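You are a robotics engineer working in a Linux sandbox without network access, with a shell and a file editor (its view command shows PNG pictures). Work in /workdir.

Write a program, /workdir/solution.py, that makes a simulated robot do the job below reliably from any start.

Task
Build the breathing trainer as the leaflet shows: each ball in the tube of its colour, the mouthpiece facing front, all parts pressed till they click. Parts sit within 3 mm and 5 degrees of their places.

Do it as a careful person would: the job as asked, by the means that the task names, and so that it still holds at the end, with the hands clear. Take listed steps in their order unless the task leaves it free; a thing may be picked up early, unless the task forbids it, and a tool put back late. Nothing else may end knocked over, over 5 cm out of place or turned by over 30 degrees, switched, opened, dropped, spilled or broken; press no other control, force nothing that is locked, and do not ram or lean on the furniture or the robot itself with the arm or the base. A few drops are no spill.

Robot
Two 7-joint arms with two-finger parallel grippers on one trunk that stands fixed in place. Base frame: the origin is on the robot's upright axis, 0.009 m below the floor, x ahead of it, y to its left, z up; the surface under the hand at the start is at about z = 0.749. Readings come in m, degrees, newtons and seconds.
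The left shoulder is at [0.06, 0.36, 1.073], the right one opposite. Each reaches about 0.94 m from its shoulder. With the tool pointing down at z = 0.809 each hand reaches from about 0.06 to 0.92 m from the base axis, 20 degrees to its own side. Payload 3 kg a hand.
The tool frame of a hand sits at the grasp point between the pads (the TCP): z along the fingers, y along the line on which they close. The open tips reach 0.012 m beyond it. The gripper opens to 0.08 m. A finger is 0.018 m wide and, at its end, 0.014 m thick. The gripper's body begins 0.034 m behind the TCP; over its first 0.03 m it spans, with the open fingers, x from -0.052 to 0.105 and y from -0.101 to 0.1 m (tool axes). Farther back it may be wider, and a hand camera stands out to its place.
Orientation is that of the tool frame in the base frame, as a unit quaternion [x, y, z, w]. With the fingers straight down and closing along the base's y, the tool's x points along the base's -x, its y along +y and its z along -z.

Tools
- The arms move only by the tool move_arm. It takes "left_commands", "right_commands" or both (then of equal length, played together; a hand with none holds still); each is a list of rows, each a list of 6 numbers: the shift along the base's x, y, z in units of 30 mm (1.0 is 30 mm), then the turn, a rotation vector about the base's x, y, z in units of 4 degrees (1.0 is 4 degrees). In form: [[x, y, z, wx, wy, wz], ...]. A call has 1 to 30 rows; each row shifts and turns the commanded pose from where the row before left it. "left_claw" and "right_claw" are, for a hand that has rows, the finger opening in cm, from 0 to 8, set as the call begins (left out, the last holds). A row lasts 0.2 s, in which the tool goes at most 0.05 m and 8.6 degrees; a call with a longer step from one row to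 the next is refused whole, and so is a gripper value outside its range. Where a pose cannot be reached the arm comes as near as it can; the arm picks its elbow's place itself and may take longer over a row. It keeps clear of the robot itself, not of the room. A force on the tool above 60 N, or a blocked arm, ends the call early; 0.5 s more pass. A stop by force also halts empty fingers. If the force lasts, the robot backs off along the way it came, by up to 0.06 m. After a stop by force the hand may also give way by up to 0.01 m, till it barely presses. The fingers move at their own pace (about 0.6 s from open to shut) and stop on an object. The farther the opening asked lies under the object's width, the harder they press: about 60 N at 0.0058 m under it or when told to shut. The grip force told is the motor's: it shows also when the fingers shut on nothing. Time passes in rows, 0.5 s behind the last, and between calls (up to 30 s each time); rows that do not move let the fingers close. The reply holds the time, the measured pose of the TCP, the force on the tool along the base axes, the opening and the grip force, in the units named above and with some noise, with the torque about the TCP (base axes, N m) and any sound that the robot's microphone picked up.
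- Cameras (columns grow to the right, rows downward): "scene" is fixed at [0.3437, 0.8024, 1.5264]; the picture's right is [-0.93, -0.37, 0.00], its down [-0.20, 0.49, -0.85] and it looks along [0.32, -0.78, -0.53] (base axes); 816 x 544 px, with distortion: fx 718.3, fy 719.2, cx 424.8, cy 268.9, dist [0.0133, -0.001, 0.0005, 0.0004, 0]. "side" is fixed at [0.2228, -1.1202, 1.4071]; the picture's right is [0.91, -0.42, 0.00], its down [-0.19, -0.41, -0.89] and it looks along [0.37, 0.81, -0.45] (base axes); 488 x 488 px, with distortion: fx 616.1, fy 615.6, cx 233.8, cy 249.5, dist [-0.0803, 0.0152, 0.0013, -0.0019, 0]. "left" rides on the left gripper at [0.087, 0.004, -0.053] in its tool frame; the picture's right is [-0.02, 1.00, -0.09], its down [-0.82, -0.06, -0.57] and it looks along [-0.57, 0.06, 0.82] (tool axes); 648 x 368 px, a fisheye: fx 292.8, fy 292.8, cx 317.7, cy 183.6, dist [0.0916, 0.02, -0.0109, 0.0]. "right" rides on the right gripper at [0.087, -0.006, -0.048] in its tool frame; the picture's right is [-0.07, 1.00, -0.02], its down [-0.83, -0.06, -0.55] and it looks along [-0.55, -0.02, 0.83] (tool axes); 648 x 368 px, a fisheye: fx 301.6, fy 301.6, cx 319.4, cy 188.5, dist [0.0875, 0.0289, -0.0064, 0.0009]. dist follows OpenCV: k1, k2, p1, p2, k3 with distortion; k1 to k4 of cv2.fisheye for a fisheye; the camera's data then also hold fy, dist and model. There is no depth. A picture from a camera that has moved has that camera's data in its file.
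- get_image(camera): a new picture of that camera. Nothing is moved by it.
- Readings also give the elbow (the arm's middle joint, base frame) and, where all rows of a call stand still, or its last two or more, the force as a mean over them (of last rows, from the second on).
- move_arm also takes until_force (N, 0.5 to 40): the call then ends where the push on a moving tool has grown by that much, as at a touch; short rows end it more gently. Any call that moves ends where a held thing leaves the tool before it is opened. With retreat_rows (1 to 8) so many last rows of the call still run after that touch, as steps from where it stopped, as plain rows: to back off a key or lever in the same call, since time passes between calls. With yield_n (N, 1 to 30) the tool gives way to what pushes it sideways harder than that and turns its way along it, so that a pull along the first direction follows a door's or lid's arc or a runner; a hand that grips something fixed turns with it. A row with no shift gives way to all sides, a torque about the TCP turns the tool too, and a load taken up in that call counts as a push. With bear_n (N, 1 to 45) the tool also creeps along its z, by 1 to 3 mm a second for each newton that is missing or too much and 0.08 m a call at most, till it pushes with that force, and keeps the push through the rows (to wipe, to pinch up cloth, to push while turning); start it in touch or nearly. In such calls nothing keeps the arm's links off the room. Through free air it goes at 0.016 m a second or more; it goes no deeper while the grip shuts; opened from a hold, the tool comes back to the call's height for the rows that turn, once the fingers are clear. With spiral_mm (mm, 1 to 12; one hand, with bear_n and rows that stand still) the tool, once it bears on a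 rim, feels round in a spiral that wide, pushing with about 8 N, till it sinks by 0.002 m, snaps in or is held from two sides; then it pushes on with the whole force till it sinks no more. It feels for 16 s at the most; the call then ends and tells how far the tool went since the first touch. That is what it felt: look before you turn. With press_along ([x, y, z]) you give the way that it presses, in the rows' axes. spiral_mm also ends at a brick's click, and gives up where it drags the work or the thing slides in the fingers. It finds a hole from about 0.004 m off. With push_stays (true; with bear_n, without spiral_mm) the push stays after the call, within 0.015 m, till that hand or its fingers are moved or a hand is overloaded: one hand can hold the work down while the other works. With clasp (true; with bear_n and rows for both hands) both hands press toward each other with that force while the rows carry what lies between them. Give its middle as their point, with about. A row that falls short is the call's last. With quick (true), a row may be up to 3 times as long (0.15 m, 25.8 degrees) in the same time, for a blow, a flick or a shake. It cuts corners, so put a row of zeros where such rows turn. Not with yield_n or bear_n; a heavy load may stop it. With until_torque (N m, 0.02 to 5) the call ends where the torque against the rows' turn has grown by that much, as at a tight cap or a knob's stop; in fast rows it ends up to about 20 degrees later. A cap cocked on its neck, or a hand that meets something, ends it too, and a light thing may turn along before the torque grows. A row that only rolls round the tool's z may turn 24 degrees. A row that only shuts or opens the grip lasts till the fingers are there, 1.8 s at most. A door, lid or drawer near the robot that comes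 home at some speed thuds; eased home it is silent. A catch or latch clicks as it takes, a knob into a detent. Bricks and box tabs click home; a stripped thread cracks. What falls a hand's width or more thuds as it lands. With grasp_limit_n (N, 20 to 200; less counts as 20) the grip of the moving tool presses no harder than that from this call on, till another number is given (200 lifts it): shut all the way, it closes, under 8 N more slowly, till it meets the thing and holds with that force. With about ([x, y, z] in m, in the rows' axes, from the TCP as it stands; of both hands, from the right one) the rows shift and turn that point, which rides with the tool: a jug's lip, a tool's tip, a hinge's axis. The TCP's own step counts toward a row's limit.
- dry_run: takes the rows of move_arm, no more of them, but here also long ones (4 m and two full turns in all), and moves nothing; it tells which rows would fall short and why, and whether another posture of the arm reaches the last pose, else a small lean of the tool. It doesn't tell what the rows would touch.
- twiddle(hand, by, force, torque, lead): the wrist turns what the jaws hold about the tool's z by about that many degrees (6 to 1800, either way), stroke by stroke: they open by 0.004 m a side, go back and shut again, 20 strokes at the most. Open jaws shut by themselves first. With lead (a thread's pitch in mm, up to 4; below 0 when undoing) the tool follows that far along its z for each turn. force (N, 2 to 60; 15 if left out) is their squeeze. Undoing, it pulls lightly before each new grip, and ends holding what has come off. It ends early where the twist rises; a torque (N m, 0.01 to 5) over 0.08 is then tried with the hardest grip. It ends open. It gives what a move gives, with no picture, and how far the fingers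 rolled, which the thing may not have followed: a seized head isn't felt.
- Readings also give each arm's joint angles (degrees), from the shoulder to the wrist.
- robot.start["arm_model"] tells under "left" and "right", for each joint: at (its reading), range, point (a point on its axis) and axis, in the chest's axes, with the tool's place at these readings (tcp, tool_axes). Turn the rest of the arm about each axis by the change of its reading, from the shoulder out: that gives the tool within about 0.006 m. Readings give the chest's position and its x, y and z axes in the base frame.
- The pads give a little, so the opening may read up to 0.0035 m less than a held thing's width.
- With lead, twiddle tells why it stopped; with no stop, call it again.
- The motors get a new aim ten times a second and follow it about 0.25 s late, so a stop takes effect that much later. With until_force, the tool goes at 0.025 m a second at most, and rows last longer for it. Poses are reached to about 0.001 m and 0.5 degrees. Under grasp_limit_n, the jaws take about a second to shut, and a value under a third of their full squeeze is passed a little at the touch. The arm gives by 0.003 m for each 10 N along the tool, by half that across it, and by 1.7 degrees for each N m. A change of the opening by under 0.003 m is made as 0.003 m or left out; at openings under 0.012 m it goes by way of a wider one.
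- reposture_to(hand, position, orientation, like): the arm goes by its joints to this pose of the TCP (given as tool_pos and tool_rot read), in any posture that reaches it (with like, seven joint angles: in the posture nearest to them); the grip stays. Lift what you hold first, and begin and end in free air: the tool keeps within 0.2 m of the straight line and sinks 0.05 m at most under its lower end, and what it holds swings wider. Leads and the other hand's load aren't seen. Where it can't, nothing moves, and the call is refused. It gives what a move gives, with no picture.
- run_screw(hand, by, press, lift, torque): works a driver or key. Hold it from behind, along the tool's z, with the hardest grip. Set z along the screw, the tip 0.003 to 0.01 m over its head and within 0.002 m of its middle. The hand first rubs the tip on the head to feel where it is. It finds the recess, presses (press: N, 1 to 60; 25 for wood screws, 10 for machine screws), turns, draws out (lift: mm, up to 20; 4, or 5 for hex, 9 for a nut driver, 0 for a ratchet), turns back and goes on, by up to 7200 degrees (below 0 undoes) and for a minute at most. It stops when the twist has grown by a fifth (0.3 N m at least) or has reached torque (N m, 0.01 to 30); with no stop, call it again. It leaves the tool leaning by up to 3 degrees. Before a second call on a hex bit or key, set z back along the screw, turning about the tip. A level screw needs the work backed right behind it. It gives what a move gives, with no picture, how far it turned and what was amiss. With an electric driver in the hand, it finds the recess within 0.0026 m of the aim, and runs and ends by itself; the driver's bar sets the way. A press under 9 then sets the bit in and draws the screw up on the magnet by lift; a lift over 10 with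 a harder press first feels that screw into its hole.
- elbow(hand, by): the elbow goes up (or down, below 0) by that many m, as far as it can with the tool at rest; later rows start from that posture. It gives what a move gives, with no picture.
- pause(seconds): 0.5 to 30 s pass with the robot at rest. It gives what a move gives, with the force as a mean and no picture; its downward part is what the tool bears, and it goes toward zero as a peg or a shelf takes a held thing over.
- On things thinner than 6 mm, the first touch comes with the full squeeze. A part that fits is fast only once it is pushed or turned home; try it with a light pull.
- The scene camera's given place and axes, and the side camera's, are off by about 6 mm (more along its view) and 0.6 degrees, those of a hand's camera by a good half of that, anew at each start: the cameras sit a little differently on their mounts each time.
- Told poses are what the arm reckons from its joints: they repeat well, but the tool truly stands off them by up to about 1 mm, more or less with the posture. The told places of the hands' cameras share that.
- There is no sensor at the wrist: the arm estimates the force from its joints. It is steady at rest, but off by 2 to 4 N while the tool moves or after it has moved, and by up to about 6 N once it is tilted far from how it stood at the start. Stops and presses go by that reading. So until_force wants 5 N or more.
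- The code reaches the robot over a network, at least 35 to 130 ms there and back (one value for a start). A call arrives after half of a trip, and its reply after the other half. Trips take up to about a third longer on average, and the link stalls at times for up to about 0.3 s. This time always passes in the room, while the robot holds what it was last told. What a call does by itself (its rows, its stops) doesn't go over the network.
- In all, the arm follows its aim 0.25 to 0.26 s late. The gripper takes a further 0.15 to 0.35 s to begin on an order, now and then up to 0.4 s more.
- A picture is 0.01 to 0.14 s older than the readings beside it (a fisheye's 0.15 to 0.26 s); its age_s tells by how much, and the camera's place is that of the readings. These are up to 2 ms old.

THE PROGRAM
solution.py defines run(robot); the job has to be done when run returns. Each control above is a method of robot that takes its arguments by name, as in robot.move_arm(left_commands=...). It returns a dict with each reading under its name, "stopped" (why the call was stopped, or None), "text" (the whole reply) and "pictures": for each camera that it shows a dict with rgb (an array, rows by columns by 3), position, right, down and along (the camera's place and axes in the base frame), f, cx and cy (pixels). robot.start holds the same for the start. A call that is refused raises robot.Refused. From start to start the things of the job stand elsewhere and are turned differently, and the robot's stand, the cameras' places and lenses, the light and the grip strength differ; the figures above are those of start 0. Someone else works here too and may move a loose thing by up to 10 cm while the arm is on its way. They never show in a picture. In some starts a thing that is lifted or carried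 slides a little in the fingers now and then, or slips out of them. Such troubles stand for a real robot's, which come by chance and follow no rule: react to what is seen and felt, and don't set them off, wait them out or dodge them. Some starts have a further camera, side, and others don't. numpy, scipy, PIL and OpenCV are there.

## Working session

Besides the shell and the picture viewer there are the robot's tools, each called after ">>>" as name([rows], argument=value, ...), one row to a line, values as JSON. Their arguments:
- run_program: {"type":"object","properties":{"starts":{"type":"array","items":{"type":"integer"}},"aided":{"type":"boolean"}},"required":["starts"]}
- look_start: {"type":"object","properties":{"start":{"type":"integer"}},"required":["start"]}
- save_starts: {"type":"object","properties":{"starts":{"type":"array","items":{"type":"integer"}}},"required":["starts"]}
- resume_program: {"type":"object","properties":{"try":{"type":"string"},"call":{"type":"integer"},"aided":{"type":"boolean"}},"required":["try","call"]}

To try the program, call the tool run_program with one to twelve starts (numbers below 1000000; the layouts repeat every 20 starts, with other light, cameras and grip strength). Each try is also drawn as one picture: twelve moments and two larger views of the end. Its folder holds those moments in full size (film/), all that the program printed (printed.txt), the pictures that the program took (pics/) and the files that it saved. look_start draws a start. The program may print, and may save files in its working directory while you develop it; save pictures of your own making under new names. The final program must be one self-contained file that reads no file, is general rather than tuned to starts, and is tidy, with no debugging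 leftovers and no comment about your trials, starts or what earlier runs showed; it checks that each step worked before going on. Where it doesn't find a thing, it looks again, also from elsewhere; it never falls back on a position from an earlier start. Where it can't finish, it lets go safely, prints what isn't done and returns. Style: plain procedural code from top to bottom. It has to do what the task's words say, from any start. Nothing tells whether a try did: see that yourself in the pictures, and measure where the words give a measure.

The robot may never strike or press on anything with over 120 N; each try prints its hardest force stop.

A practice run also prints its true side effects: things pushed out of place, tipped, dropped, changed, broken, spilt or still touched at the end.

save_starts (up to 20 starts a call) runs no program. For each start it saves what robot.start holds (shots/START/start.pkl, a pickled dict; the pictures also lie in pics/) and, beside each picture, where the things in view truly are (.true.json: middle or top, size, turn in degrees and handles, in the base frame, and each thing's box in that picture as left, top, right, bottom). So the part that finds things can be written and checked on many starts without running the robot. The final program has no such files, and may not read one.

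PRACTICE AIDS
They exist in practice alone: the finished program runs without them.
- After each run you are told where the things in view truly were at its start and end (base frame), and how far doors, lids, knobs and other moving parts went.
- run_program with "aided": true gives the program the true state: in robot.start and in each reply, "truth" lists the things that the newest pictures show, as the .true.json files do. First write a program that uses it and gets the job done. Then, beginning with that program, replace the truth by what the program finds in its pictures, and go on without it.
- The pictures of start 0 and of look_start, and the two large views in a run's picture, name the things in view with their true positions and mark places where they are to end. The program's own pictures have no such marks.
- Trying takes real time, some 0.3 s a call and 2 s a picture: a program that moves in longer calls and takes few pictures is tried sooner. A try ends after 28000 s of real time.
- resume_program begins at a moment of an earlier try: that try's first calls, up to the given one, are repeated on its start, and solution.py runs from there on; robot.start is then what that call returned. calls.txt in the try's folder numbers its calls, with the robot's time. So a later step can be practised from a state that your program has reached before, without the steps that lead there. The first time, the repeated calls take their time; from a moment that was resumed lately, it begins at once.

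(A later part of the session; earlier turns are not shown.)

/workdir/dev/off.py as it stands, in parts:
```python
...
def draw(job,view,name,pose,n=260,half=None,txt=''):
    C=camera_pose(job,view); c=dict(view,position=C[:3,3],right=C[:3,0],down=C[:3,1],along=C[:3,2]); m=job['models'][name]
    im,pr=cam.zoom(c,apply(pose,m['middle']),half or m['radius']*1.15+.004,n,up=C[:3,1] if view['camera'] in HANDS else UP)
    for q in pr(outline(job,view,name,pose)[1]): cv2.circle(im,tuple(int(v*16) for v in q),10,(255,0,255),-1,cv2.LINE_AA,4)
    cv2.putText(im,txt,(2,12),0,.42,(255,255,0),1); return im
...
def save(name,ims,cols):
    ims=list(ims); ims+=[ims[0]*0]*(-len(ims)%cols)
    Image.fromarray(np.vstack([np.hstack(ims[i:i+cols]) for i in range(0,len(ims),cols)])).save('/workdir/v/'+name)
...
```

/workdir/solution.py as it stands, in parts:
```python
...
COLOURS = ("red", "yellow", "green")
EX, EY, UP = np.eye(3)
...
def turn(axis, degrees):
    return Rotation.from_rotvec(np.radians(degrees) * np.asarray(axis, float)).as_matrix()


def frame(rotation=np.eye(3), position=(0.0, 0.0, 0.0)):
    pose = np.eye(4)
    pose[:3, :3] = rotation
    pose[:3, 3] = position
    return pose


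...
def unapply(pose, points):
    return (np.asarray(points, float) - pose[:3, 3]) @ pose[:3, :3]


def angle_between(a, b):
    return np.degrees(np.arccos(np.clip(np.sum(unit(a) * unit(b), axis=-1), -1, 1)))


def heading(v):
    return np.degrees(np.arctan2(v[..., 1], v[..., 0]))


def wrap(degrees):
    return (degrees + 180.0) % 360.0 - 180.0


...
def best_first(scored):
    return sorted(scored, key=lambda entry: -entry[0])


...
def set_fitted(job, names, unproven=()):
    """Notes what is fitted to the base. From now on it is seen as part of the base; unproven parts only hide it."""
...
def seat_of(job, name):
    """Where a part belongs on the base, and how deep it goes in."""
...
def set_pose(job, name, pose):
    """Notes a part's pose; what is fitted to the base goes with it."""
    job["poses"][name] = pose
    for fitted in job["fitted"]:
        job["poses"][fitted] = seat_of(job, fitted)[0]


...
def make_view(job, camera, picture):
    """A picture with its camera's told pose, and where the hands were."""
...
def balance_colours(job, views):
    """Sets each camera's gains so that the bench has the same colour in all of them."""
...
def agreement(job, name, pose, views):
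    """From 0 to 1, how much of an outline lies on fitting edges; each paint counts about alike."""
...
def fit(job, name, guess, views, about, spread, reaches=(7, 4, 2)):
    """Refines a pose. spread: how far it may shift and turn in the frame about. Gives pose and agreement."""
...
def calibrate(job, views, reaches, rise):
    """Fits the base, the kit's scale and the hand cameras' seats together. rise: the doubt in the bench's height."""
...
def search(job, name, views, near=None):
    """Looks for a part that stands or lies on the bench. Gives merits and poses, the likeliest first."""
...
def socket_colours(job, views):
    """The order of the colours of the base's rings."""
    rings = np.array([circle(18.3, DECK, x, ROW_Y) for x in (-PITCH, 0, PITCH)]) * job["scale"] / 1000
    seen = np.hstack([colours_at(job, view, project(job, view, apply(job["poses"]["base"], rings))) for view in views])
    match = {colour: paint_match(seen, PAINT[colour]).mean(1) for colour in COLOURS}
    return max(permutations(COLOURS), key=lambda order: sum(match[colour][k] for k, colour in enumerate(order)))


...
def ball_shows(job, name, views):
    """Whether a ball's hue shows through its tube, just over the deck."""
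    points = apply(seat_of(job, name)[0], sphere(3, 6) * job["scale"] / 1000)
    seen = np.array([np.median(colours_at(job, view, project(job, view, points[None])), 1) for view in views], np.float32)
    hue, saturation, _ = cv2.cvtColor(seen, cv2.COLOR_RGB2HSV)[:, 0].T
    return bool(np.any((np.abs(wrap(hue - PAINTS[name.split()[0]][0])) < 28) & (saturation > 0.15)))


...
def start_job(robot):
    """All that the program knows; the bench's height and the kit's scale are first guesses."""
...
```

```bash
cd /workdir && md5sum solution.py dev/final_037.py runs/037_start42/solution.py && cat > dev/meas.py <<'EOF'
# measures the end state of an unaided try from its last two hand pictures
import sys; exec(open('/workdir/dev/off.py').read())
from scipy.optimize import least_squares
d=sys.argv[1]
fs=sorted(glob.glob(f'/workdir/runs/{d}/pics/*.json'),key=lambda f:int(os.path.basename(f).split('_')[0]))
start=pickle.load(open(sorted(glob.glob('/workdir/shots/*/start.pkl'))[0],'rb'))
class R: pass
r=R(); r.start=start
job=start_job(r)
def load(f):
    n,c=os.path.basename(f)[:-5].split('_')[:2]
    p=json.load(open(f)); p['rgb']=np.array(Image.open(f[:-4]+'png').convert('RGB')); v=make_view(job,c,p)
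    v['hands']={c:(v['told']@np.linalg.inv(job['lenses'][c]),.08)}; v['n']=int(n); return v
fs=[f for f in fs if 'true' not in f and not os.path.basename(f).startswith('000')]
V=[load(f) for f in fs[:34]]
views=V[:24:3]
balance_colours(job,views)
job['poses']={'base':search(job,'base',views)[0][1]}
calibrate(job,views,(8,8,6,4,3),.02)
close=V[24:34]
job['poses']={'base':search(job,'base',close[-5:])[0][1]}
calibrate(job,close,(12,10,7,4,3,2,2),.02)
print('calibration',[round(agreement(job,'base',job['poses']['base'],[v]),2) for v in close],round(job['scale'],3),round(job['bench'],4),socket_colours(job,close))
last=[load(f) for f in fs[-2:]]
names=[c+k for k in(' tube',' ball') for c in COLOURS]+['top','filter','mouthpiece']
set_fitted(job,names)
m,p=search(job,'base',last)[0]; set_pose(job,'base',p)
set_fitted(job,[],names)
p,a=fit(job,'base',p,last,p,(.02,.02,.002,.05,.05,20)); set_pose(job,'base',p)
print('base',round(m,2),round(a,2),p[:3,3],round(heading(p[:3,0]),1))
ims=[]
for n in names:
    if 'ball' in n: print(n,'shows',ball_shows(job,n,last)); continue
    seat=seat_of(job,n)[0]
    sp=(.005,.005,.005,5,5,.01 if job['models'][n]['round'] else 10.)
    a,q=best_first(fit(job,n,seat@frame(turn(UP,y),z*UP),last,seat,sp,(10,7,4,2))[::-1] for y in([-20,-10,0,10,20] if n=='mouthpiece' else [0]) for z in(0,.004,.008))[0]
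    print(n,round(a,2),'off mm',(1000*unapply(seat,q[:3,3])).round(1),'tilt',round(angle_between(q[:3,2],UP),1),'yaw',round(wrap(heading(q[:3,0])-heading(seat[:3,0])),1))
    ims+=[draw(job,v,n,q,txt=n) for v in last]
save('meas.png',ims,4)
EOF
python3 dev/meas.py 037_start42
```

```text
e0495e1629e947b4b0d647be2cd7b179  solution.py
e0495e1629e947b4b0d647be2cd7b179  dev/final_037.py
e0495e1629e947b4b0d647be2cd7b179  runs/037_start42/solution.py
calibration [0.65, 0.63, 0.74, 0.61, 0.55, 0.79, 0.82, 0.86, 0.89, 0.88] 1.034 0.7408 ('red', 'yellow', 'green')
base 0.65 0.66 [0.688 0.029 0.74 ] -73.7
red tube 0.73 off mm [0.  1.2 1. ] tilt 0.8 yaw -0.0
yellow tube 0.61 off mm [0.6 1.  1. ] tilt 0.7 yaw -0.0
green tube 0.8 off mm [-0.  -1.2  1. ] tilt 0.8 yaw -0.0
red ball shows True
yellow ball shows False
green ball shows True
top 0.62 off mm [-0.1  0.7  0.8] tilt 0.3 yaw 0.0
filter 0.64 off mm [ 0.2 -0.5  0.6] tilt 0.8 yaw -0.0
mouthpiece 0.74 off mm [-0.  -1.   0.9] tilt 0.7 yaw -1.2
```

View /workdir/v/meas.png

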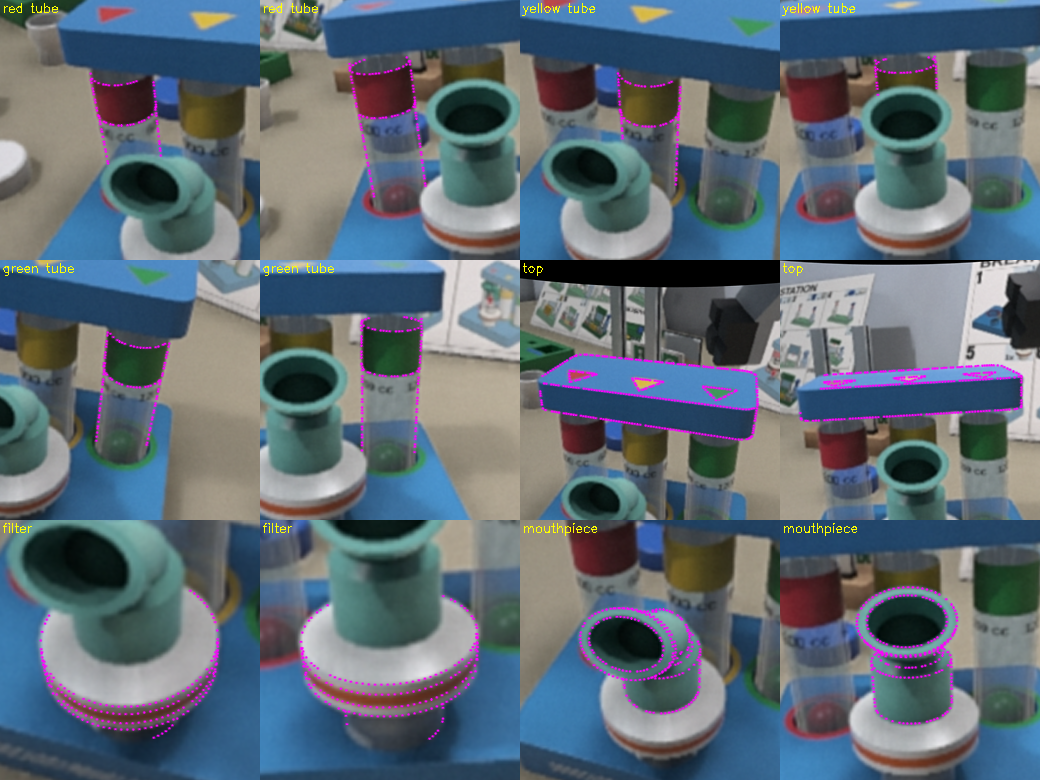

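>>> run_program(starts=[50,51,52,53,54,55,56,57,58,59])

```text
start 50: the program ran to its end; ended at 3491 s after 2275 calls; force stops 0; side effects: bt mouthpiece on the floor; picture: runs/039_start50/film.png
truly, at the start (base frame, m): trainer base middle [0.775, -0.081, 0.797], turned 162.0 degrees; red ball middle [0.78, -0.304, 0.759], turned -60.0 degrees; yellow ball middle [0.771, -0.236, 0.762], turned 36.0 degrees; green ball middle [0.787, -0.351, 0.759], turned 175.0 degrees; red banded tube middle [0.679, 0.058, 0.792], turned -77.0 degrees; yellow banded tube middle [0.867, 0.09, 0.755], turned 35.0 degrees; green banded tube middle [0.771, 0.128, 0.792], turned -83.0 degrees; trainer top middle [0.639, -0.091, 0.749], turned -94.0 degrees; breath filter middle [0.598, -0.26, 0.764], turned 100.0 degrees; mouthpiece middle [0.661, -0.323, 0.753], turned -126.0 degrees; white dust cap middle [0.647, 0.259, 0.749], turned -112.0 degrees; blue eye cup middle [0.664, 0.346, 0.762], turned -72.0 degrees; blue dust cap middle [0.748, 0.252, 0.749], turned -77.0 degrees; grooved post middle [0.865, 0.323, 0.834], turned -102.0 degrees; ball holder middle [0.78, -0.304, 0.746], turned -82.0 degrees; white eye cup middle [0.784, 0.393, 0.762], turned -46.0 degrees
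truly, at the end (base frame, m): trainer base middle [0.655, -0.06, 0.797], turned -91.0 degrees; red ball middle [0.669, -0.018, 0.761], turned 150.0 degrees; yellow ball middle [0.668, -0.06, 0.761], turned -4.0 degrees; green ball middle [0.667, -0.103, 0.761], turned -83.0 degrees; red banded tube middle [0.669, -0.018, 0.802], turned 173.0 degrees; yellow banded tube middle [0.669, -0.061, 0.802], turned 146.0 degrees; green banded tube middle [0.668, -0.103, 0.802], turned -175.0 degrees; trainer top middle [0.679, -0.061, 0.856], turned -91.0 degrees; breath filter middle [0.619, -0.06, 0.788], turned 124.0 degrees; mouthpiece middle [1.11, 0.285, 0.013], turned 83.0 degrees; burn gel box middle [0.582, -0.579, 0.755], turned -137.0 degrees; cold pack box middle [0.696, -0.585, 0.76], turned -95.0 degrees; brown carton left bottom flap middle [0.608, -0.702, 0.749], turned to 0.0 degrees (shut 90.0, open 0.0); top sign middle [0.71, 0.53, 0.763], turned -57.0 degrees; brown carton front bottom flap middle [0.582, -0.726, 0.742], turned to 0.0 degrees (shut 90.0, open 0.0); brown carton left wall middle [0.672, -0.758, 0.749], turned to 2.0 degrees (shut 90.0, open 0.0)
truly, parts that move: brown carton left bottom flap turns from 90 (shut) to 0 (open) degrees: 0 at the start, 0 to 0 on the way, 0 at the end; brown carton front bottom flap turns from 90 (shut) to 0 (open) degrees: 0 at the start, 0 to 0 on the way, 0 at the end; brown carton left wall turns from 90 (shut) to 0 (open) degrees: 2 at the start, 2 to 2 on the way, 2 at the end
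Setback: the right hand was stopped on its way.
Setback: the mouthpiece is not to be seen.
Setback: the mouthpiece is not to be seen.
Setback: the mouthpiece is not to be seen.
Setback: the mouthpiece is not to be seen.
Setback: the mouthpiece is not to be seen.
Setback: the mouthpiece is not to be seen.
Setback: the mouthpiece is not to be seen.
Setback: the mouthpiece is not to be seen.
Not done: mouthpiece.

start 51: the program ran to its end; ended at 1353 s after 867 calls; force stops 0; side effects: none; picture: runs/039_start51/film.png
truly, at the start (base frame, m): trainer base middle [0.763, -0.127, 0.798], turned -42.0 degrees; red ball middle [0.755, -0.393, 0.76], turned -126.0 degrees; yellow ball middle [0.614, -0.296, 0.751], turned 129.0 degrees; green ball middle [0.757, -0.348, 0.76], turned -116.0 degrees; red banded tube middle [0.852, 0.195, 0.793], turned -90.0 degrees; yellow banded tube middle [0.817, 0.081, 0.755], turned -19.0 degrees; green banded tube middle [0.634, 0.046, 0.755], turned 111.0 degrees; trainer top middle [0.606, -0.147, 0.749], turned 138.0 degrees; breath filter middle [0.586, -0.294, 0.764], turned 147.0 degrees; mouthpiece middle [0.655, -0.25, 0.766], turned -146.0 degrees; white dust cap middle [0.563, 0.276, 0.748], turned -89.0 degrees; grooved post middle [0.824, 0.317, 0.83], turned -55.0 degrees; grooved post middle [0.783, 0.375, 0.83], turned -55.0 degrees; blue dust cap middle [0.716, 0.289, 0.748], turned -63.0 degrees; blue eye cup middle [0.624, 0.409, 0.759], turned -69.0 degrees; burn gel box middle [0.614, -0.553, 0.757], turned -79.0 degrees
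truly, at the end (base frame, m): trainer base middle [0.64, 0.029, 0.798], turned -91.0 degrees; red ball middle [0.654, 0.072, 0.761], turned -146.0 degrees; yellow ball middle [0.655, 0.029, 0.761], turned -130.0 degrees; green ball middle [0.654, -0.014, 0.761], turned -26.0 degrees; red banded tube middle [0.655, 0.072, 0.803], turned -161.0 degrees; yellow banded tube middle [0.654, 0.029, 0.803], turned -151.0 degrees; green banded tube middle [0.654, -0.014, 0.803], turned 115.0 degrees; trainer top middle [0.664, 0.029, 0.856], turned -91.0 degrees; breath filter middle [0.604, 0.029, 0.788], turned -124.0 degrees; mouthpiece middle [0.596, 0.029, 0.824], turned -91.0 degrees; top sign middle [0.614, 0.588, 0.763], turned -85.0 degrees; burn gel box middle [0.614, -0.553, 0.757], turned -79.0 degrees; eye pad box middle [0.621, 0.723, 0.771], turned -95.0 degrees; brown carton left bottom flap middle [0.62, -0.754, 0.749], turned to 0.0 degrees (shut 90.0, open 0.0); eye pad box middle [0.594, 0.803, 0.771], turned -79.0 degrees; blue eye cup middle [0.624, 0.409, 0.759], turned -69.0 degrees
truly, parts that move: brown carton left bottom flap turns from 90 (shut) to 0 (open) degrees: 0 at the start, 0 to 0 on the way, 0 at the end; brown carton front bottom flap turns from 90 (shut) to 0 (open) degrees: 0 at the start, 0 to 0 on the way, 0 at the end; brown carton left wall turns from 90 (shut) to 0 (open) degrees: 2 at the start, 2 to 2 on the way, 2 at the end
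The breathing trainer is built.

start 52: the program ran to its end; ended at 1598 s after 1003 calls; force stops 0; side effects: none; picture: runs/039_start52/film.png
truly, at the start (base frame, m): trainer base middle [0.854, 0.12, 0.795], turned 8.0 degrees; red ball middle [0.784, -0.325, 0.764], turned 22.0 degrees; yellow ball middle [0.818, -0.226, 0.761], turned -102.0 degrees; green ball middle [0.808, -0.271, 0.761], turned -102.0 degrees; red banded tube middle [0.721, 0.149, 0.755], turned 71.0 degrees; yellow banded tube middle [0.821, -0.106, 0.79], turned -65.0 degrees; green banded tube middle [0.695, -0.144, 0.755], turned -155.0 degrees; trainer top middle [0.603, 0.132, 0.75], turned 50.0 degrees; breath filter middle [0.692, -0.238, 0.764], turned 39.0 degrees; mouthpiece middle [0.631, -0.339, 0.765], turned -71.0 degrees; grooved post middle [0.759, 0.35, 0.829], turned -111.0 degrees; white dust cap middle [0.583, 0.25, 0.749], turned -80.0 degrees; blue dust cap middle [0.681, 0.273, 0.749], turned -128.0 degrees; blue eye cup middle [0.571, 0.345, 0.761], turned -78.0 degrees; white eye cup middle [0.651, 0.383, 0.761], turned -56.0 degrees; grooved post middle [0.784, 0.415, 0.829], turned -111.0 degrees
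truly, at the end (base frame, m): trainer base middle [0.613, -0.031, 0.795], turned -90.0 degrees; red ball middle [0.627, 0.009, 0.761], turned 91.0 degrees; yellow ball middle [0.626, -0.031, 0.761], turned 168.0 degrees; green ball middle [0.625, -0.071, 0.761], turned 148.0 degrees; red banded tube middle [0.626, 0.009, 0.8], turned 153.0 degrees; yellow banded tube middle [0.626, -0.031, 0.8], turned 54.0 degrees; green banded tube middle [0.625, -0.071, 0.8], turned -79.0 degrees; trainer top middle [0.635, -0.031, 0.849], turned -90.0 degrees; breath filter middle [0.579, -0.031, 0.786], turned 157.0 degrees; mouthpiece middle [0.571, -0.031, 0.819], turned -90.0 degrees; top sign middle [0.593, 0.549, 0.766], turned -60.0 degrees; burn gel box middle [0.589, -0.577, 0.759], turned -69.0 degrees; eye pad box middle [0.637, 0.708, 0.772], turned -96.0 degrees; eye pad box middle [0.613, 0.788, 0.772], turned -80.0 degrees; cold pack box middle [0.753, -0.544, 0.759], turned -133.0 degrees; brown carton left bottom flap middle [0.698, -0.738, 0.75], turned to 0.0 degrees (shut 90.0, open 0.0)
truly, parts that move: brown carton left bottom flap turns from 90 (shut) to 0 (open) degrees: 0 at the start, 0 to 0 on the way, 0 at the end; brown carton front bottom flap turns from 90 (shut) to 0 (open) degrees: 0 at the start, 0 to 0 on the way, 0 at the end
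Setback: the red tube is no longer where it was.
Setback: the green tube can't be brought to its seat as it is held.
Setback: the right hand was stopped on its way.
Setback: the mouthpiece can't be brought to its seat as it is held.
The breathing trainer is built.

start 53: the program ran to its end; ended at 1286 s after 860 calls; force stops 0; side effects: none; picture: runs/039_start53/film.png
truly, at the start (base frame, m): trainer base middle [0.726, 0.086, 0.801], turned -72.0 degrees; red ball middle [0.782, -0.09, 0.761], turned 19.0 degrees; yellow ball middle [0.81, -0.177, 0.761], turned -93.0 degrees; green ball middle [0.796, -0.134, 0.761], turned -44.0 degrees; red banded tube middle [0.812, 0.371, 0.757], turned 94.0 degrees; yellow banded tube middle [0.732, 0.326, 0.796], turned -66.0 degrees; green banded tube middle [0.833, 0.197, 0.757], turned 146.0 degrees; trainer top middle [0.639, -0.039, 0.751], turned 117.0 degrees; breath filter middle [0.712, -0.222, 0.766], turned -53.0 degrees; mouthpiece middle [0.883, -0.029, 0.768], turned -88.0 degrees; top sign middle [0.533, 0.761, 0.764], turned -77.0 degrees; burn gel box middle [0.727, -0.339, 0.758], turned -110.0 degrees; ball holder middle [0.796, -0.134, 0.748], turned -72.0 degrees; cold pack box middle [0.86, -0.33, 0.799], turned -10.0 degrees; white dust cap middle [0.532, 0.503, 0.749], turned -49.0 degrees; white eye cup middle [0.605, 0.665, 0.761], turned -115.0 degrees
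truly, at the end (base frame, m): trainer base middle [0.652, 0.121, 0.801], turned -89.0 degrees; red ball middle [0.665, 0.166, 0.763], turned 45.0 degrees; yellow ball middle [0.666, 0.122, 0.763], turned -78.0 degrees; green ball middle [0.667, 0.078, 0.763], turned -53.0 degrees; red banded tube middle [0.665, 0.166, 0.806], turned 72.0 degrees; yellow banded tube middle [0.666, 0.122, 0.806], turned 136.0 degrees; green banded tube middle [0.668, 0.078, 0.806], turned 82.0 degrees; trainer top middle [0.677, 0.122, 0.861], turned -88.0 degrees; breath filter middle [0.615, 0.12, 0.791], turned -2.0 degrees; mouthpiece middle [0.606, 0.12, 0.828], turned -88.0 degrees; grooved post middle [0.73, 0.574, 0.833], turned -137.0 degrees; blue eye cup middle [0.589, 0.564, 0.761], turned -33.0 degrees; white eye cup middle [0.605, 0.665, 0.761], turned -115.0 degrees; grooved post middle [0.784, 0.624, 0.833], turned -137.0 degrees; white dust cap middle [0.532, 0.503, 0.749], turned -49.0 degrees; top sign middle [0.533, 0.761, 0.764], turned -77.0 degrees
truly, parts that move: brown carton right bottom flap turns from 90 (shut) to 0 (open) degrees: -0 at the start, -0 to -0 on the way, -0 at the end; brown carton back bottom flap turns from 90 (shut) to 0 (open) degrees: 0 at the start, 0 to 0 on the way, 0 at the end; brown carton back wall turns from 90 (shut) to 0 (open) degrees: 178 at the start, 178 to 178 on the way, 178 at the end; brown carton front bottom flap turns from 90 (shut) to 0 (open) degrees: 0 at the start, 0 to 0 on the way, 0 at the end; brown carton left bottom flap turns from 90 (shut) to 0 (open) degrees: 0 at the start, 0 to 0 on the way, 0 at the end; brown carton left wall turns from 90 (shut) to 0 (open) degrees: 2 at the start, 2 to 2 on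 the way, 2 at the end
The breathing trainer is built.

start 54: the program ran to its end; ended at 1715 s after 1057 calls; force stops 0; side effects: bt base hangs over the edge; picture: runs/039_start54/film.png
truly, at the start (base frame, m): trainer base middle [0.773, -0.114, 0.796], turned 78.0 degrees; red ball middle [0.673, -0.499, 0.745], turned 111.0 degrees; yellow ball middle [0.771, -0.28, 0.754], turned 125.0 degrees; green ball middle [0.751, -0.322, 0.754], turned -133.0 degrees; red banded tube middle [0.826, 0.171, 0.791], turned -93.0 degrees; yellow banded tube middle [0.789, 0.042, 0.75], turned -145.0 degrees; green banded tube middle [0.765, 0.144, 0.791], turned -102.0 degrees; trainer top middle [0.62, 0.029, 0.744], turned 142.0 degrees; breath filter middle [0.623, -0.127, 0.76], turned -85.0 degrees; mouthpiece middle [0.591, -0.283, 0.748], turned 152.0 degrees; blue dust cap middle [0.695, 0.285, 0.742], turned -123.0 degrees; grooved post middle [0.836, 0.342, 0.826], turned -150.0 degrees; white dust cap middle [0.62, 0.352, 0.742], turned -85.0 degrees; small mirror middle [0.916, 0.278, 0.783], turned -150.0 degrees; picture plate middle [0.892, 0.319, 0.775], turned -150.0 degrees; white eye cup middle [0.738, 0.422, 0.754], turned -128.0 degrees
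truly, at the end (base frame, m): trainer base middle [0.589, 0.071, 0.796], turned 179.0 degrees; red ball middle [0.634, 0.056, 0.756], turned 121.0 degrees; yellow ball middle [0.589, 0.057, 0.756], turned 46.0 degrees; green ball middle [0.542, 0.057, 0.756], turned -113.0 degrees; red banded tube middle [0.635, 0.055, 0.801], turned -149.0 degrees; yellow banded tube middle [0.589, 0.056, 0.801], turned -101.0 degrees; green banded tube middle [0.543, 0.056, 0.801], turned -23.0 degrees; trainer top middle [0.589, 0.045, 0.859], turned 180.0 degrees; breath filter middle [0.589, 0.11, 0.786], turned -173.0 degrees; mouthpiece middle [0.589, 0.119, 0.824], turned 179.0 degrees; burn gel box middle [0.562, -0.532, 0.751], turned -101.0 degrees; cold pack box middle [0.703, -0.578, 0.76], turned -87.0 degrees; top sign middle [0.724, 0.551, 0.759], turned -68.0 degrees; blue eye cup middle [0.665, 0.438, 0.754], turned -56.0 degrees; brown carton left bottom flap middle [0.609, -0.762, 0.742], turned to 0.0 degrees (shut 90.0, open 0.0); eye pad box middle [0.72, 0.741, 0.767], turned -101.0 degrees
truly, parts that move: brown carton left bottom flap turns from 90 (shut) to 0 (open) degrees: 0 at the start, 0 to 0 on the way, 0 at the end; brown carton front bottom flap turns from 90 (shut) to 0 (open) degrees: 0 at the start, 0 to 0 on the way, 0 at the end; brown carton left wall turns from 90 (shut) to 0 (open) degrees: 2 at the start, 2 to 2 on the way, 2 at the end
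Setback: the right hand was stopped on its way.
Setback: the mouthpiece can't be passed on as it is held.
The breathing trainer is built.

start 55: the program ran to its end; ended at 1481 s after 893 calls; force stops 0; side effects: none; picture: runs/039_start55/film.png
truly, at the start (base frame, m): trainer base middle [0.831, -0.033, 0.795], turned 99.0 degrees; red ball middle [0.78, -0.195, 0.757], turned 110.0 degrees; yellow ball middle [0.747, -0.144, 0.76], turned 46.0 degrees; green ball middle [0.801, -0.236, 0.757], turned 137.0 degrees; red banded tube middle [0.811, 0.15, 0.751], turned 74.0 degrees; yellow banded tube middle [0.602, 0.1, 0.751], turned 80.0 degrees; green banded tube middle [0.737, 0.124, 0.79], turned -118.0 degrees; trainer top middle [0.7, 0.231, 0.745], turned 99.0 degrees; breath filter middle [0.651, -0.149, 0.761], turned -166.0 degrees; mouthpiece middle [0.648, -0.291, 0.763], turned -50.0 degrees; white dust cap middle [0.567, 0.308, 0.744], turned -69.0 degrees; burn gel box middle [0.642, -0.47, 0.751], turned -112.0 degrees; grooved post middle [0.741, 0.415, 0.829], turned -51.0 degrees; blue dust cap middle [0.61, 0.391, 0.744], turned -87.0 degrees; grooved post middle [0.788, 0.358, 0.829], turned -51.0 degrees; blue eye cup middle [0.577, 0.467, 0.755], turned -65.0 degrees
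truly, at the end (base frame, m): trainer base middle [0.673, -0.001, 0.795], turned -104.0 degrees; red ball middle [0.697, 0.038, 0.757], turned -155.0 degrees; yellow ball middle [0.687, -0.004, 0.757], turned 92.0 degrees; green ball middle [0.675, -0.048, 0.757], turned 83.0 degrees; red banded tube middle [0.698, 0.038, 0.801], turned -93.0 degrees; yellow banded tube middle [0.687, -0.005, 0.801], turned -14.0 degrees; green banded tube middle [0.676, -0.048, 0.801], turned -105.0 degrees; trainer top middle [0.697, -0.007, 0.856], turned -104.0 degrees; breath filter middle [0.637, 0.008, 0.786], turned 61.0 degrees; mouthpiece middle [0.628, 0.01, 0.823], turned -104.0 degrees; top sign middle [0.575, 0.712, 0.761], turned -55.0 degrees; blue eye cup middle [0.577, 0.467, 0.755], turned -65.0 degrees; white eye cup middle [0.657, 0.496, 0.755], turned -126.0 degrees; burn gel box middle [0.642, -0.47, 0.751], turned -112.0 degrees; eye pad box middle [0.57, 0.784, 0.767], turned -91.0 degrees; grooved post middle [0.741, 0.415, 0.829], turned -51.0 degrees
truly, parts that move: brown carton left bottom flap turns from 90 (shut) to 0 (open) degrees: 0 at the start, 0 to 0 on the way, 0 at the end; brown carton front bottom flap turns from 90 (shut) to 0 (open) degrees: 0 at the start, 0 to 0 on the way, 0 at the end; brown carton left wall turns from 90 (shut) to 0 (open) degrees: 2 at the start, 2 to 2 on the way, 2 at the end
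The breathing trainer is built.

start 56: the program ran to its end; ended at 1364 s after 872 calls; force stops 0; side effects: none; picture: runs/039_start56/film.png
truly, at the start (base frame, m): trainer base middle [0.654, -0.092, 0.804], turned 170.0 degrees; red ball middle [0.852, -0.266, 0.754], turned -4.0 degrees; yellow ball middle [0.746, -0.188, 0.754], turned 91.0 degrees; green ball middle [0.708, -0.305, 0.764], turned -100.0 degrees; red banded tube middle [0.615, 0.103, 0.798], turned -65.0 degrees; yellow banded tube middle [0.812, 0.021, 0.758], turned -96.0 degrees; green banded tube middle [0.755, 0.21, 0.798], turned -77.0 degrees; trainer top middle [0.919, 0.171, 0.752], turned -103.0 degrees; breath filter middle [0.557, -0.257, 0.768], turned -111.0 degrees; mouthpiece middle [0.662, -0.279, 0.756], turned 13.0 degrees; white dust cap middle [0.667, 0.301, 0.75], turned -67.0 degrees; blue eye cup middle [0.731, 0.375, 0.761], turned -97.0 degrees; blue dust cap middle [0.784, 0.293, 0.75], turned -96.0 degrees; white eye cup middle [0.766, 0.424, 0.761], turned -120.0 degrees; grooved post middle [0.867, 0.4, 0.828], turned -54.0 degrees; ball holder middle [0.708, -0.305, 0.749], turned -103.0 degrees
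truly, at the end (base frame, m): trainer base middle [0.659, -0.033, 0.804], turned -89.0 degrees; red ball middle [0.673, 0.012, 0.764], turned 132.0 degrees; yellow ball middle [0.674, -0.034, 0.764], turned -69.0 degrees; green ball middle [0.674, -0.078, 0.764], turned 81.0 degrees; red banded tube middle [0.673, 0.012, 0.809], turned 156.0 degrees; yellow banded tube middle [0.674, -0.033, 0.809], turned -126.0 degrees; green banded tube middle [0.675, -0.079, 0.809], turned -94.0 degrees; trainer top middle [0.685, -0.033, 0.865], turned -89.0 degrees; breath filter middle [0.621, -0.034, 0.794], turned 2.0 degrees; mouthpiece middle [0.612, -0.034, 0.831], turned -90.0 degrees; cold pack box middle [0.625, -0.582, 0.761], turned -119.0 degrees; burn gel box middle [0.546, -0.48, 0.758], turned -100.0 degrees; brown carton left wall middle [0.522, -0.718, 0.751], turned to 2.0 degrees (shut 90.0, open 0.0); brown carton left top flap middle [0.607, -0.721, 0.751], turned to 0.0 degrees (shut 90.0, open 0.0); foil blanket box middle [0.732, -0.621, 0.769], turned -108.0 degrees; brown carton left bottom flap middle [0.438, -0.716, 0.751], turned to 0.0 degrees (shut 90.0, open 0.0)
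truly, parts that move: brown carton left wall turns from 90 (shut) to 0 (open) degrees: 2 at the start, 2 to 2 on the way, 2 at the end; brown carton left top flap turns from 90 (shut) to 0 (open) degrees: 0 at the start, 0 to 0 on the way, 0 at the end; brown carton left bottom flap turns from 90 (shut) to 0 (open) degrees: 0 at the start, 0 to 0 on the way, 0 at the end
The breathing trainer is built.

start 57: the program ran to its end; ended at 1381 s after 901 calls; force stops 0; side effects: ew block was pushed out of place; picture: runs/039_start57/film.png
truly, at the start (base frame, m): trainer base middle [0.713, -0.136, 0.792], turned -112.0 degrees; red ball middle [0.764, -0.377, 0.753], turned 13.0 degrees; yellow ball middle [0.694, -0.314, 0.753], turned -132.0 degrees; green ball middle [0.703, -0.339, 0.756], turned -9.0 degrees; red banded tube middle [0.805, 0.026, 0.787], turned -136.0 degrees; yellow banded tube middle [0.764, 0.1, 0.787], turned -108.0 degrees; green banded tube middle [0.709, 0.016, 0.748], turned -37.0 degrees; trainer top middle [0.509, -0.386, 0.742], turned -80.0 degrees; breath filter middle [0.617, -0.4, 0.758], turned -173.0 degrees; mouthpiece middle [0.57, 0.038, 0.759], turned -121.0 degrees; white dust cap middle [0.589, 0.261, 0.742], turned -64.0 degrees; burn gel box middle [0.534, -0.629, 0.748], turned -130.0 degrees; blue dust cap middle [0.663, 0.247, 0.742], turned -46.0 degrees; cold pack box middle [0.645, -0.615, 0.75], turned -100.0 degrees; ball holder middle [0.729, -0.346, 0.739], turned -42.0 degrees; grooved post middle [0.819, 0.23, 0.825], turned -63.0 degrees
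truly, at the end (base frame, m): trainer base middle [0.578, -0.172, 0.792], turned -92.0 degrees; red ball middle [0.594, -0.129, 0.754], turned 50.0 degrees; yellow ball middle [0.592, -0.172, 0.754], turned 105.0 degrees; green ball middle [0.59, -0.217, 0.754], turned 178.0 degrees; red banded tube middle [0.594, -0.128, 0.797], turned 151.0 degrees; yellow banded tube middle [0.592, -0.172, 0.797], turned 141.0 degrees; green banded tube middle [0.59, -0.217, 0.797], turned -79.0 degrees; trainer top middle [0.602, -0.173, 0.853], turned -92.0 degrees; breath filter middle [0.541, -0.17, 0.782], turned -66.0 degrees; mouthpiece middle [0.532, -0.17, 0.819], turned -93.0 degrees; burn gel box middle [0.534, -0.629, 0.748], turned -130.0 degrees; cold pack box middle [0.645, -0.615, 0.75], turned -100.0 degrees; white eye cup middle [0.658, 0.423, 0.755], turned -138.0 degrees; foil blanket box middle [0.756, -0.624, 0.748], turned -137.0 degrees; brown carton left bottom flap middle [0.542, -0.8, 0.741], turned to 0.0 degrees (shut 90.0, open 0.0); brown carton left wall middle [0.624, -0.823, 0.741], turned to 2.0 degrees (shut 90.0, open 0.0)
truly, parts that move: brown carton left bottom flap turns from 90 (shut) to 0 (open) degrees: 0 at the start, 0 to 0 on the way, 0 at the end; brown carton left wall turns from 90 (shut) to 0 (open) degrees: 2 at the start, 2 to 2 on the way, 2 at the end; brown carton front bottom flap turns from 90 (shut) to 0 (open) degrees: 0 at the start, 0 to 0 on the way, 0 at the end
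Setback: the fingers met something on their way to the yellow tube.
Setback: the base is no longer where it was.
Setback: the right hand was stopped on its way.
The breathing trainer is built.

start 58: the program ran to its end; ended at 1463 s after 929 calls; force stops 0; side effects: none; picture: runs/039_start58/film.png
truly, at the start (base frame, m): trainer base middle [0.628, 0.032, 0.786], turned 86.0 degrees; red ball middle [0.874, -0.332, 0.741], turned 4.0 degrees; yellow ball middle [0.777, -0.173, 0.751], turned 178.0 degrees; green ball middle [0.798, -0.199, 0.753], turned 99.0 degrees; red banded tube middle [0.706, 0.24, 0.781], turned -97.0 degrees; yellow banded tube middle [0.803, 0.016, 0.745], turned 2.0 degrees; green banded tube middle [0.742, 0.11, 0.781], turned -126.0 degrees; trainer top middle [0.796, 0.153, 0.739], turned 150.0 degrees; breath filter middle [0.658, -0.17, 0.754], turned 149.0 degrees; mouthpiece middle [0.713, -0.366, 0.743], turned -84.0 degrees; white dust cap middle [0.564, 0.371, 0.738], turned -67.0 degrees; blue eye cup middle [0.647, 0.418, 0.75], turned -78.0 degrees; grooved post middle [0.818, 0.343, 0.824], turned -88.0 degrees; blue dust cap middle [0.692, 0.326, 0.738], turned -64.0 degrees; grooved post middle [0.816, 0.417, 0.824], turned -88.0 degrees; ball holder middle [0.798, -0.209, 0.737], turned -59.0 degrees
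truly, at the end (base frame, m): trainer base middle [0.648, -0.005, 0.786], turned -90.0 degrees; red ball middle [0.66, 0.037, 0.75], turned 4.0 degrees; yellow ball middle [0.661, -0.005, 0.75], turned 121.0 degrees; green ball middle [0.66, -0.047, 0.75], turned 77.0 degrees; red banded tube middle [0.661, 0.037, 0.791], turned -148.0 degrees; yellow banded tube middle [0.661, -0.005, 0.791], turned 0.0 degrees; green banded tube middle [0.661, -0.046, 0.791], turned -116.0 degrees; trainer top middle [0.671, -0.005, 0.843], turned -90.0 degrees; breath filter middle [0.613, -0.005, 0.777], turned -141.0 degrees; mouthpiece middle [0.605, -0.005, 0.812], turned -90.0 degrees; top sign middle [0.588, 0.595, 0.753], turned -98.0 degrees; white eye cup middle [0.649, 0.519, 0.75], turned -32.0 degrees; burn gel box middle [0.644, -0.509, 0.745], turned -104.0 degrees; eye pad box middle [0.6, 0.783, 0.759], turned -92.0 degrees; blue eye cup middle [0.647, 0.418, 0.75], turned -78.0 degrees; cold pack box middle [0.748, -0.525, 0.748], turned -89.0 degrees
truly, parts that move: brown carton left bottom flap turns from 90 (shut) to 0 (open) degrees: 0 at the start, 0 to 0 on the way, 0 at the end; brown carton front bottom flap turns from 90 (shut) to 0 (open) degrees: 0 at the start, 0 to 0 on the way, 0 at the end; brown carton left wall turns from 90 (shut) to 0 (open) degrees: 2 at the start, 2 to 2 on the way, 2 at the end
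Setback: the fingers did not get the filter.
The breathing trainer is built.

start 59: the program ran to its end; ended at 2249 s after 1468 calls; force stops 0; side effects: none; picture: runs/039_start59/film.png
truly, at the start (base frame, m): trainer base middle [0.788, -0.05, 0.794], turned -39.0 degrees; red ball middle [0.752, -0.236, 0.756], turned -116.0 degrees; yellow ball middle [0.749, -0.278, 0.756], turned -148.0 degrees; green ball middle [0.755, -0.194, 0.756], turned -149.0 degrees; red banded tube middle [0.554, 0.108, 0.789], turned -75.0 degrees; yellow banded tube middle [0.793, 0.102, 0.789], turned -58.0 degrees; green banded tube middle [0.673, 0.112, 0.75], turned -40.0 degrees; trainer top middle [0.6, -0.099, 0.744], turned 176.0 degrees; breath filter middle [0.602, -0.018, 0.76], turned 179.0 degrees; mouthpiece middle [0.664, -0.28, 0.748], turned -37.0 degrees; white dust cap middle [0.526, 0.301, 0.743], turned -131.0 degrees; blue dust cap middle [0.605, 0.293, 0.743], turned -54.0 degrees; grooved post middle [0.739, 0.413, 0.828], turned -135.0 degrees; blue eye cup middle [0.525, 0.462, 0.755], turned -116.0 degrees; ball holder middle [0.752, -0.236, 0.741], turned -94.0 degrees; white eye cup middle [0.633, 0.458, 0.755], turned -88.0 degrees
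truly, at the end (base frame, m): trainer base middle [0.701, -0.046, 0.794], turned -91.0 degrees; red ball middle [0.717, -0.002, 0.756], turned -157.0 degrees; yellow ball middle [0.716, -0.046, 0.756], turned 100.0 degrees; green ball middle [0.715, -0.09, 0.756], turned -140.0 degrees; red banded tube middle [0.717, -0.002, 0.799], turned -116.0 degrees; yellow banded tube middle [0.715, -0.046, 0.799], turned 80.0 degrees; green banded tube middle [0.714, -0.09, 0.799], turned -108.0 degrees; trainer top middle [0.726, -0.047, 0.854], turned -92.0 degrees; breath filter middle [0.664, -0.045, 0.784], turned -133.0 degrees; mouthpiece middle [0.655, -0.044, 0.821], turned -93.0 degrees; top sign middle [0.53, 0.588, 0.757], turned -73.0 degrees; burn gel box middle [0.634, -0.522, 0.752], turned -103.0 degrees; eye pad box middle [0.536, 0.754, 0.765], turned -90.0 degrees; blue eye cup middle [0.525, 0.462, 0.755], turned -116.0 degrees; white eye cup middle [0.633, 0.458, 0.755], turned -88.0 degrees; grooved post middle [0.739, 0.413, 0.828], turned -135.0 degrees
truly, parts that move: brown carton left bottom flap turns from 90 (shut) to 0 (open) degrees: 0 at the start, 0 to 0 on the way, 0 at the end; brown carton left wall turns from 90 (shut) to 0 (open) degrees: 2 at the start, 2 to 2 on the way, 2 at the end; brown carton front bottom flap turns from 90 (shut) to 0 (open) degrees: 0 at the start, 0 to 0 on the way, 0 at the end; brown carton left top flap turns from 90 (shut) to 0 (open) degrees: 0 at the start, 0 to 0 on the way, 0 at the end
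Setback: the mouthpiece is not to be seen.
The breathing trainer is built.
```

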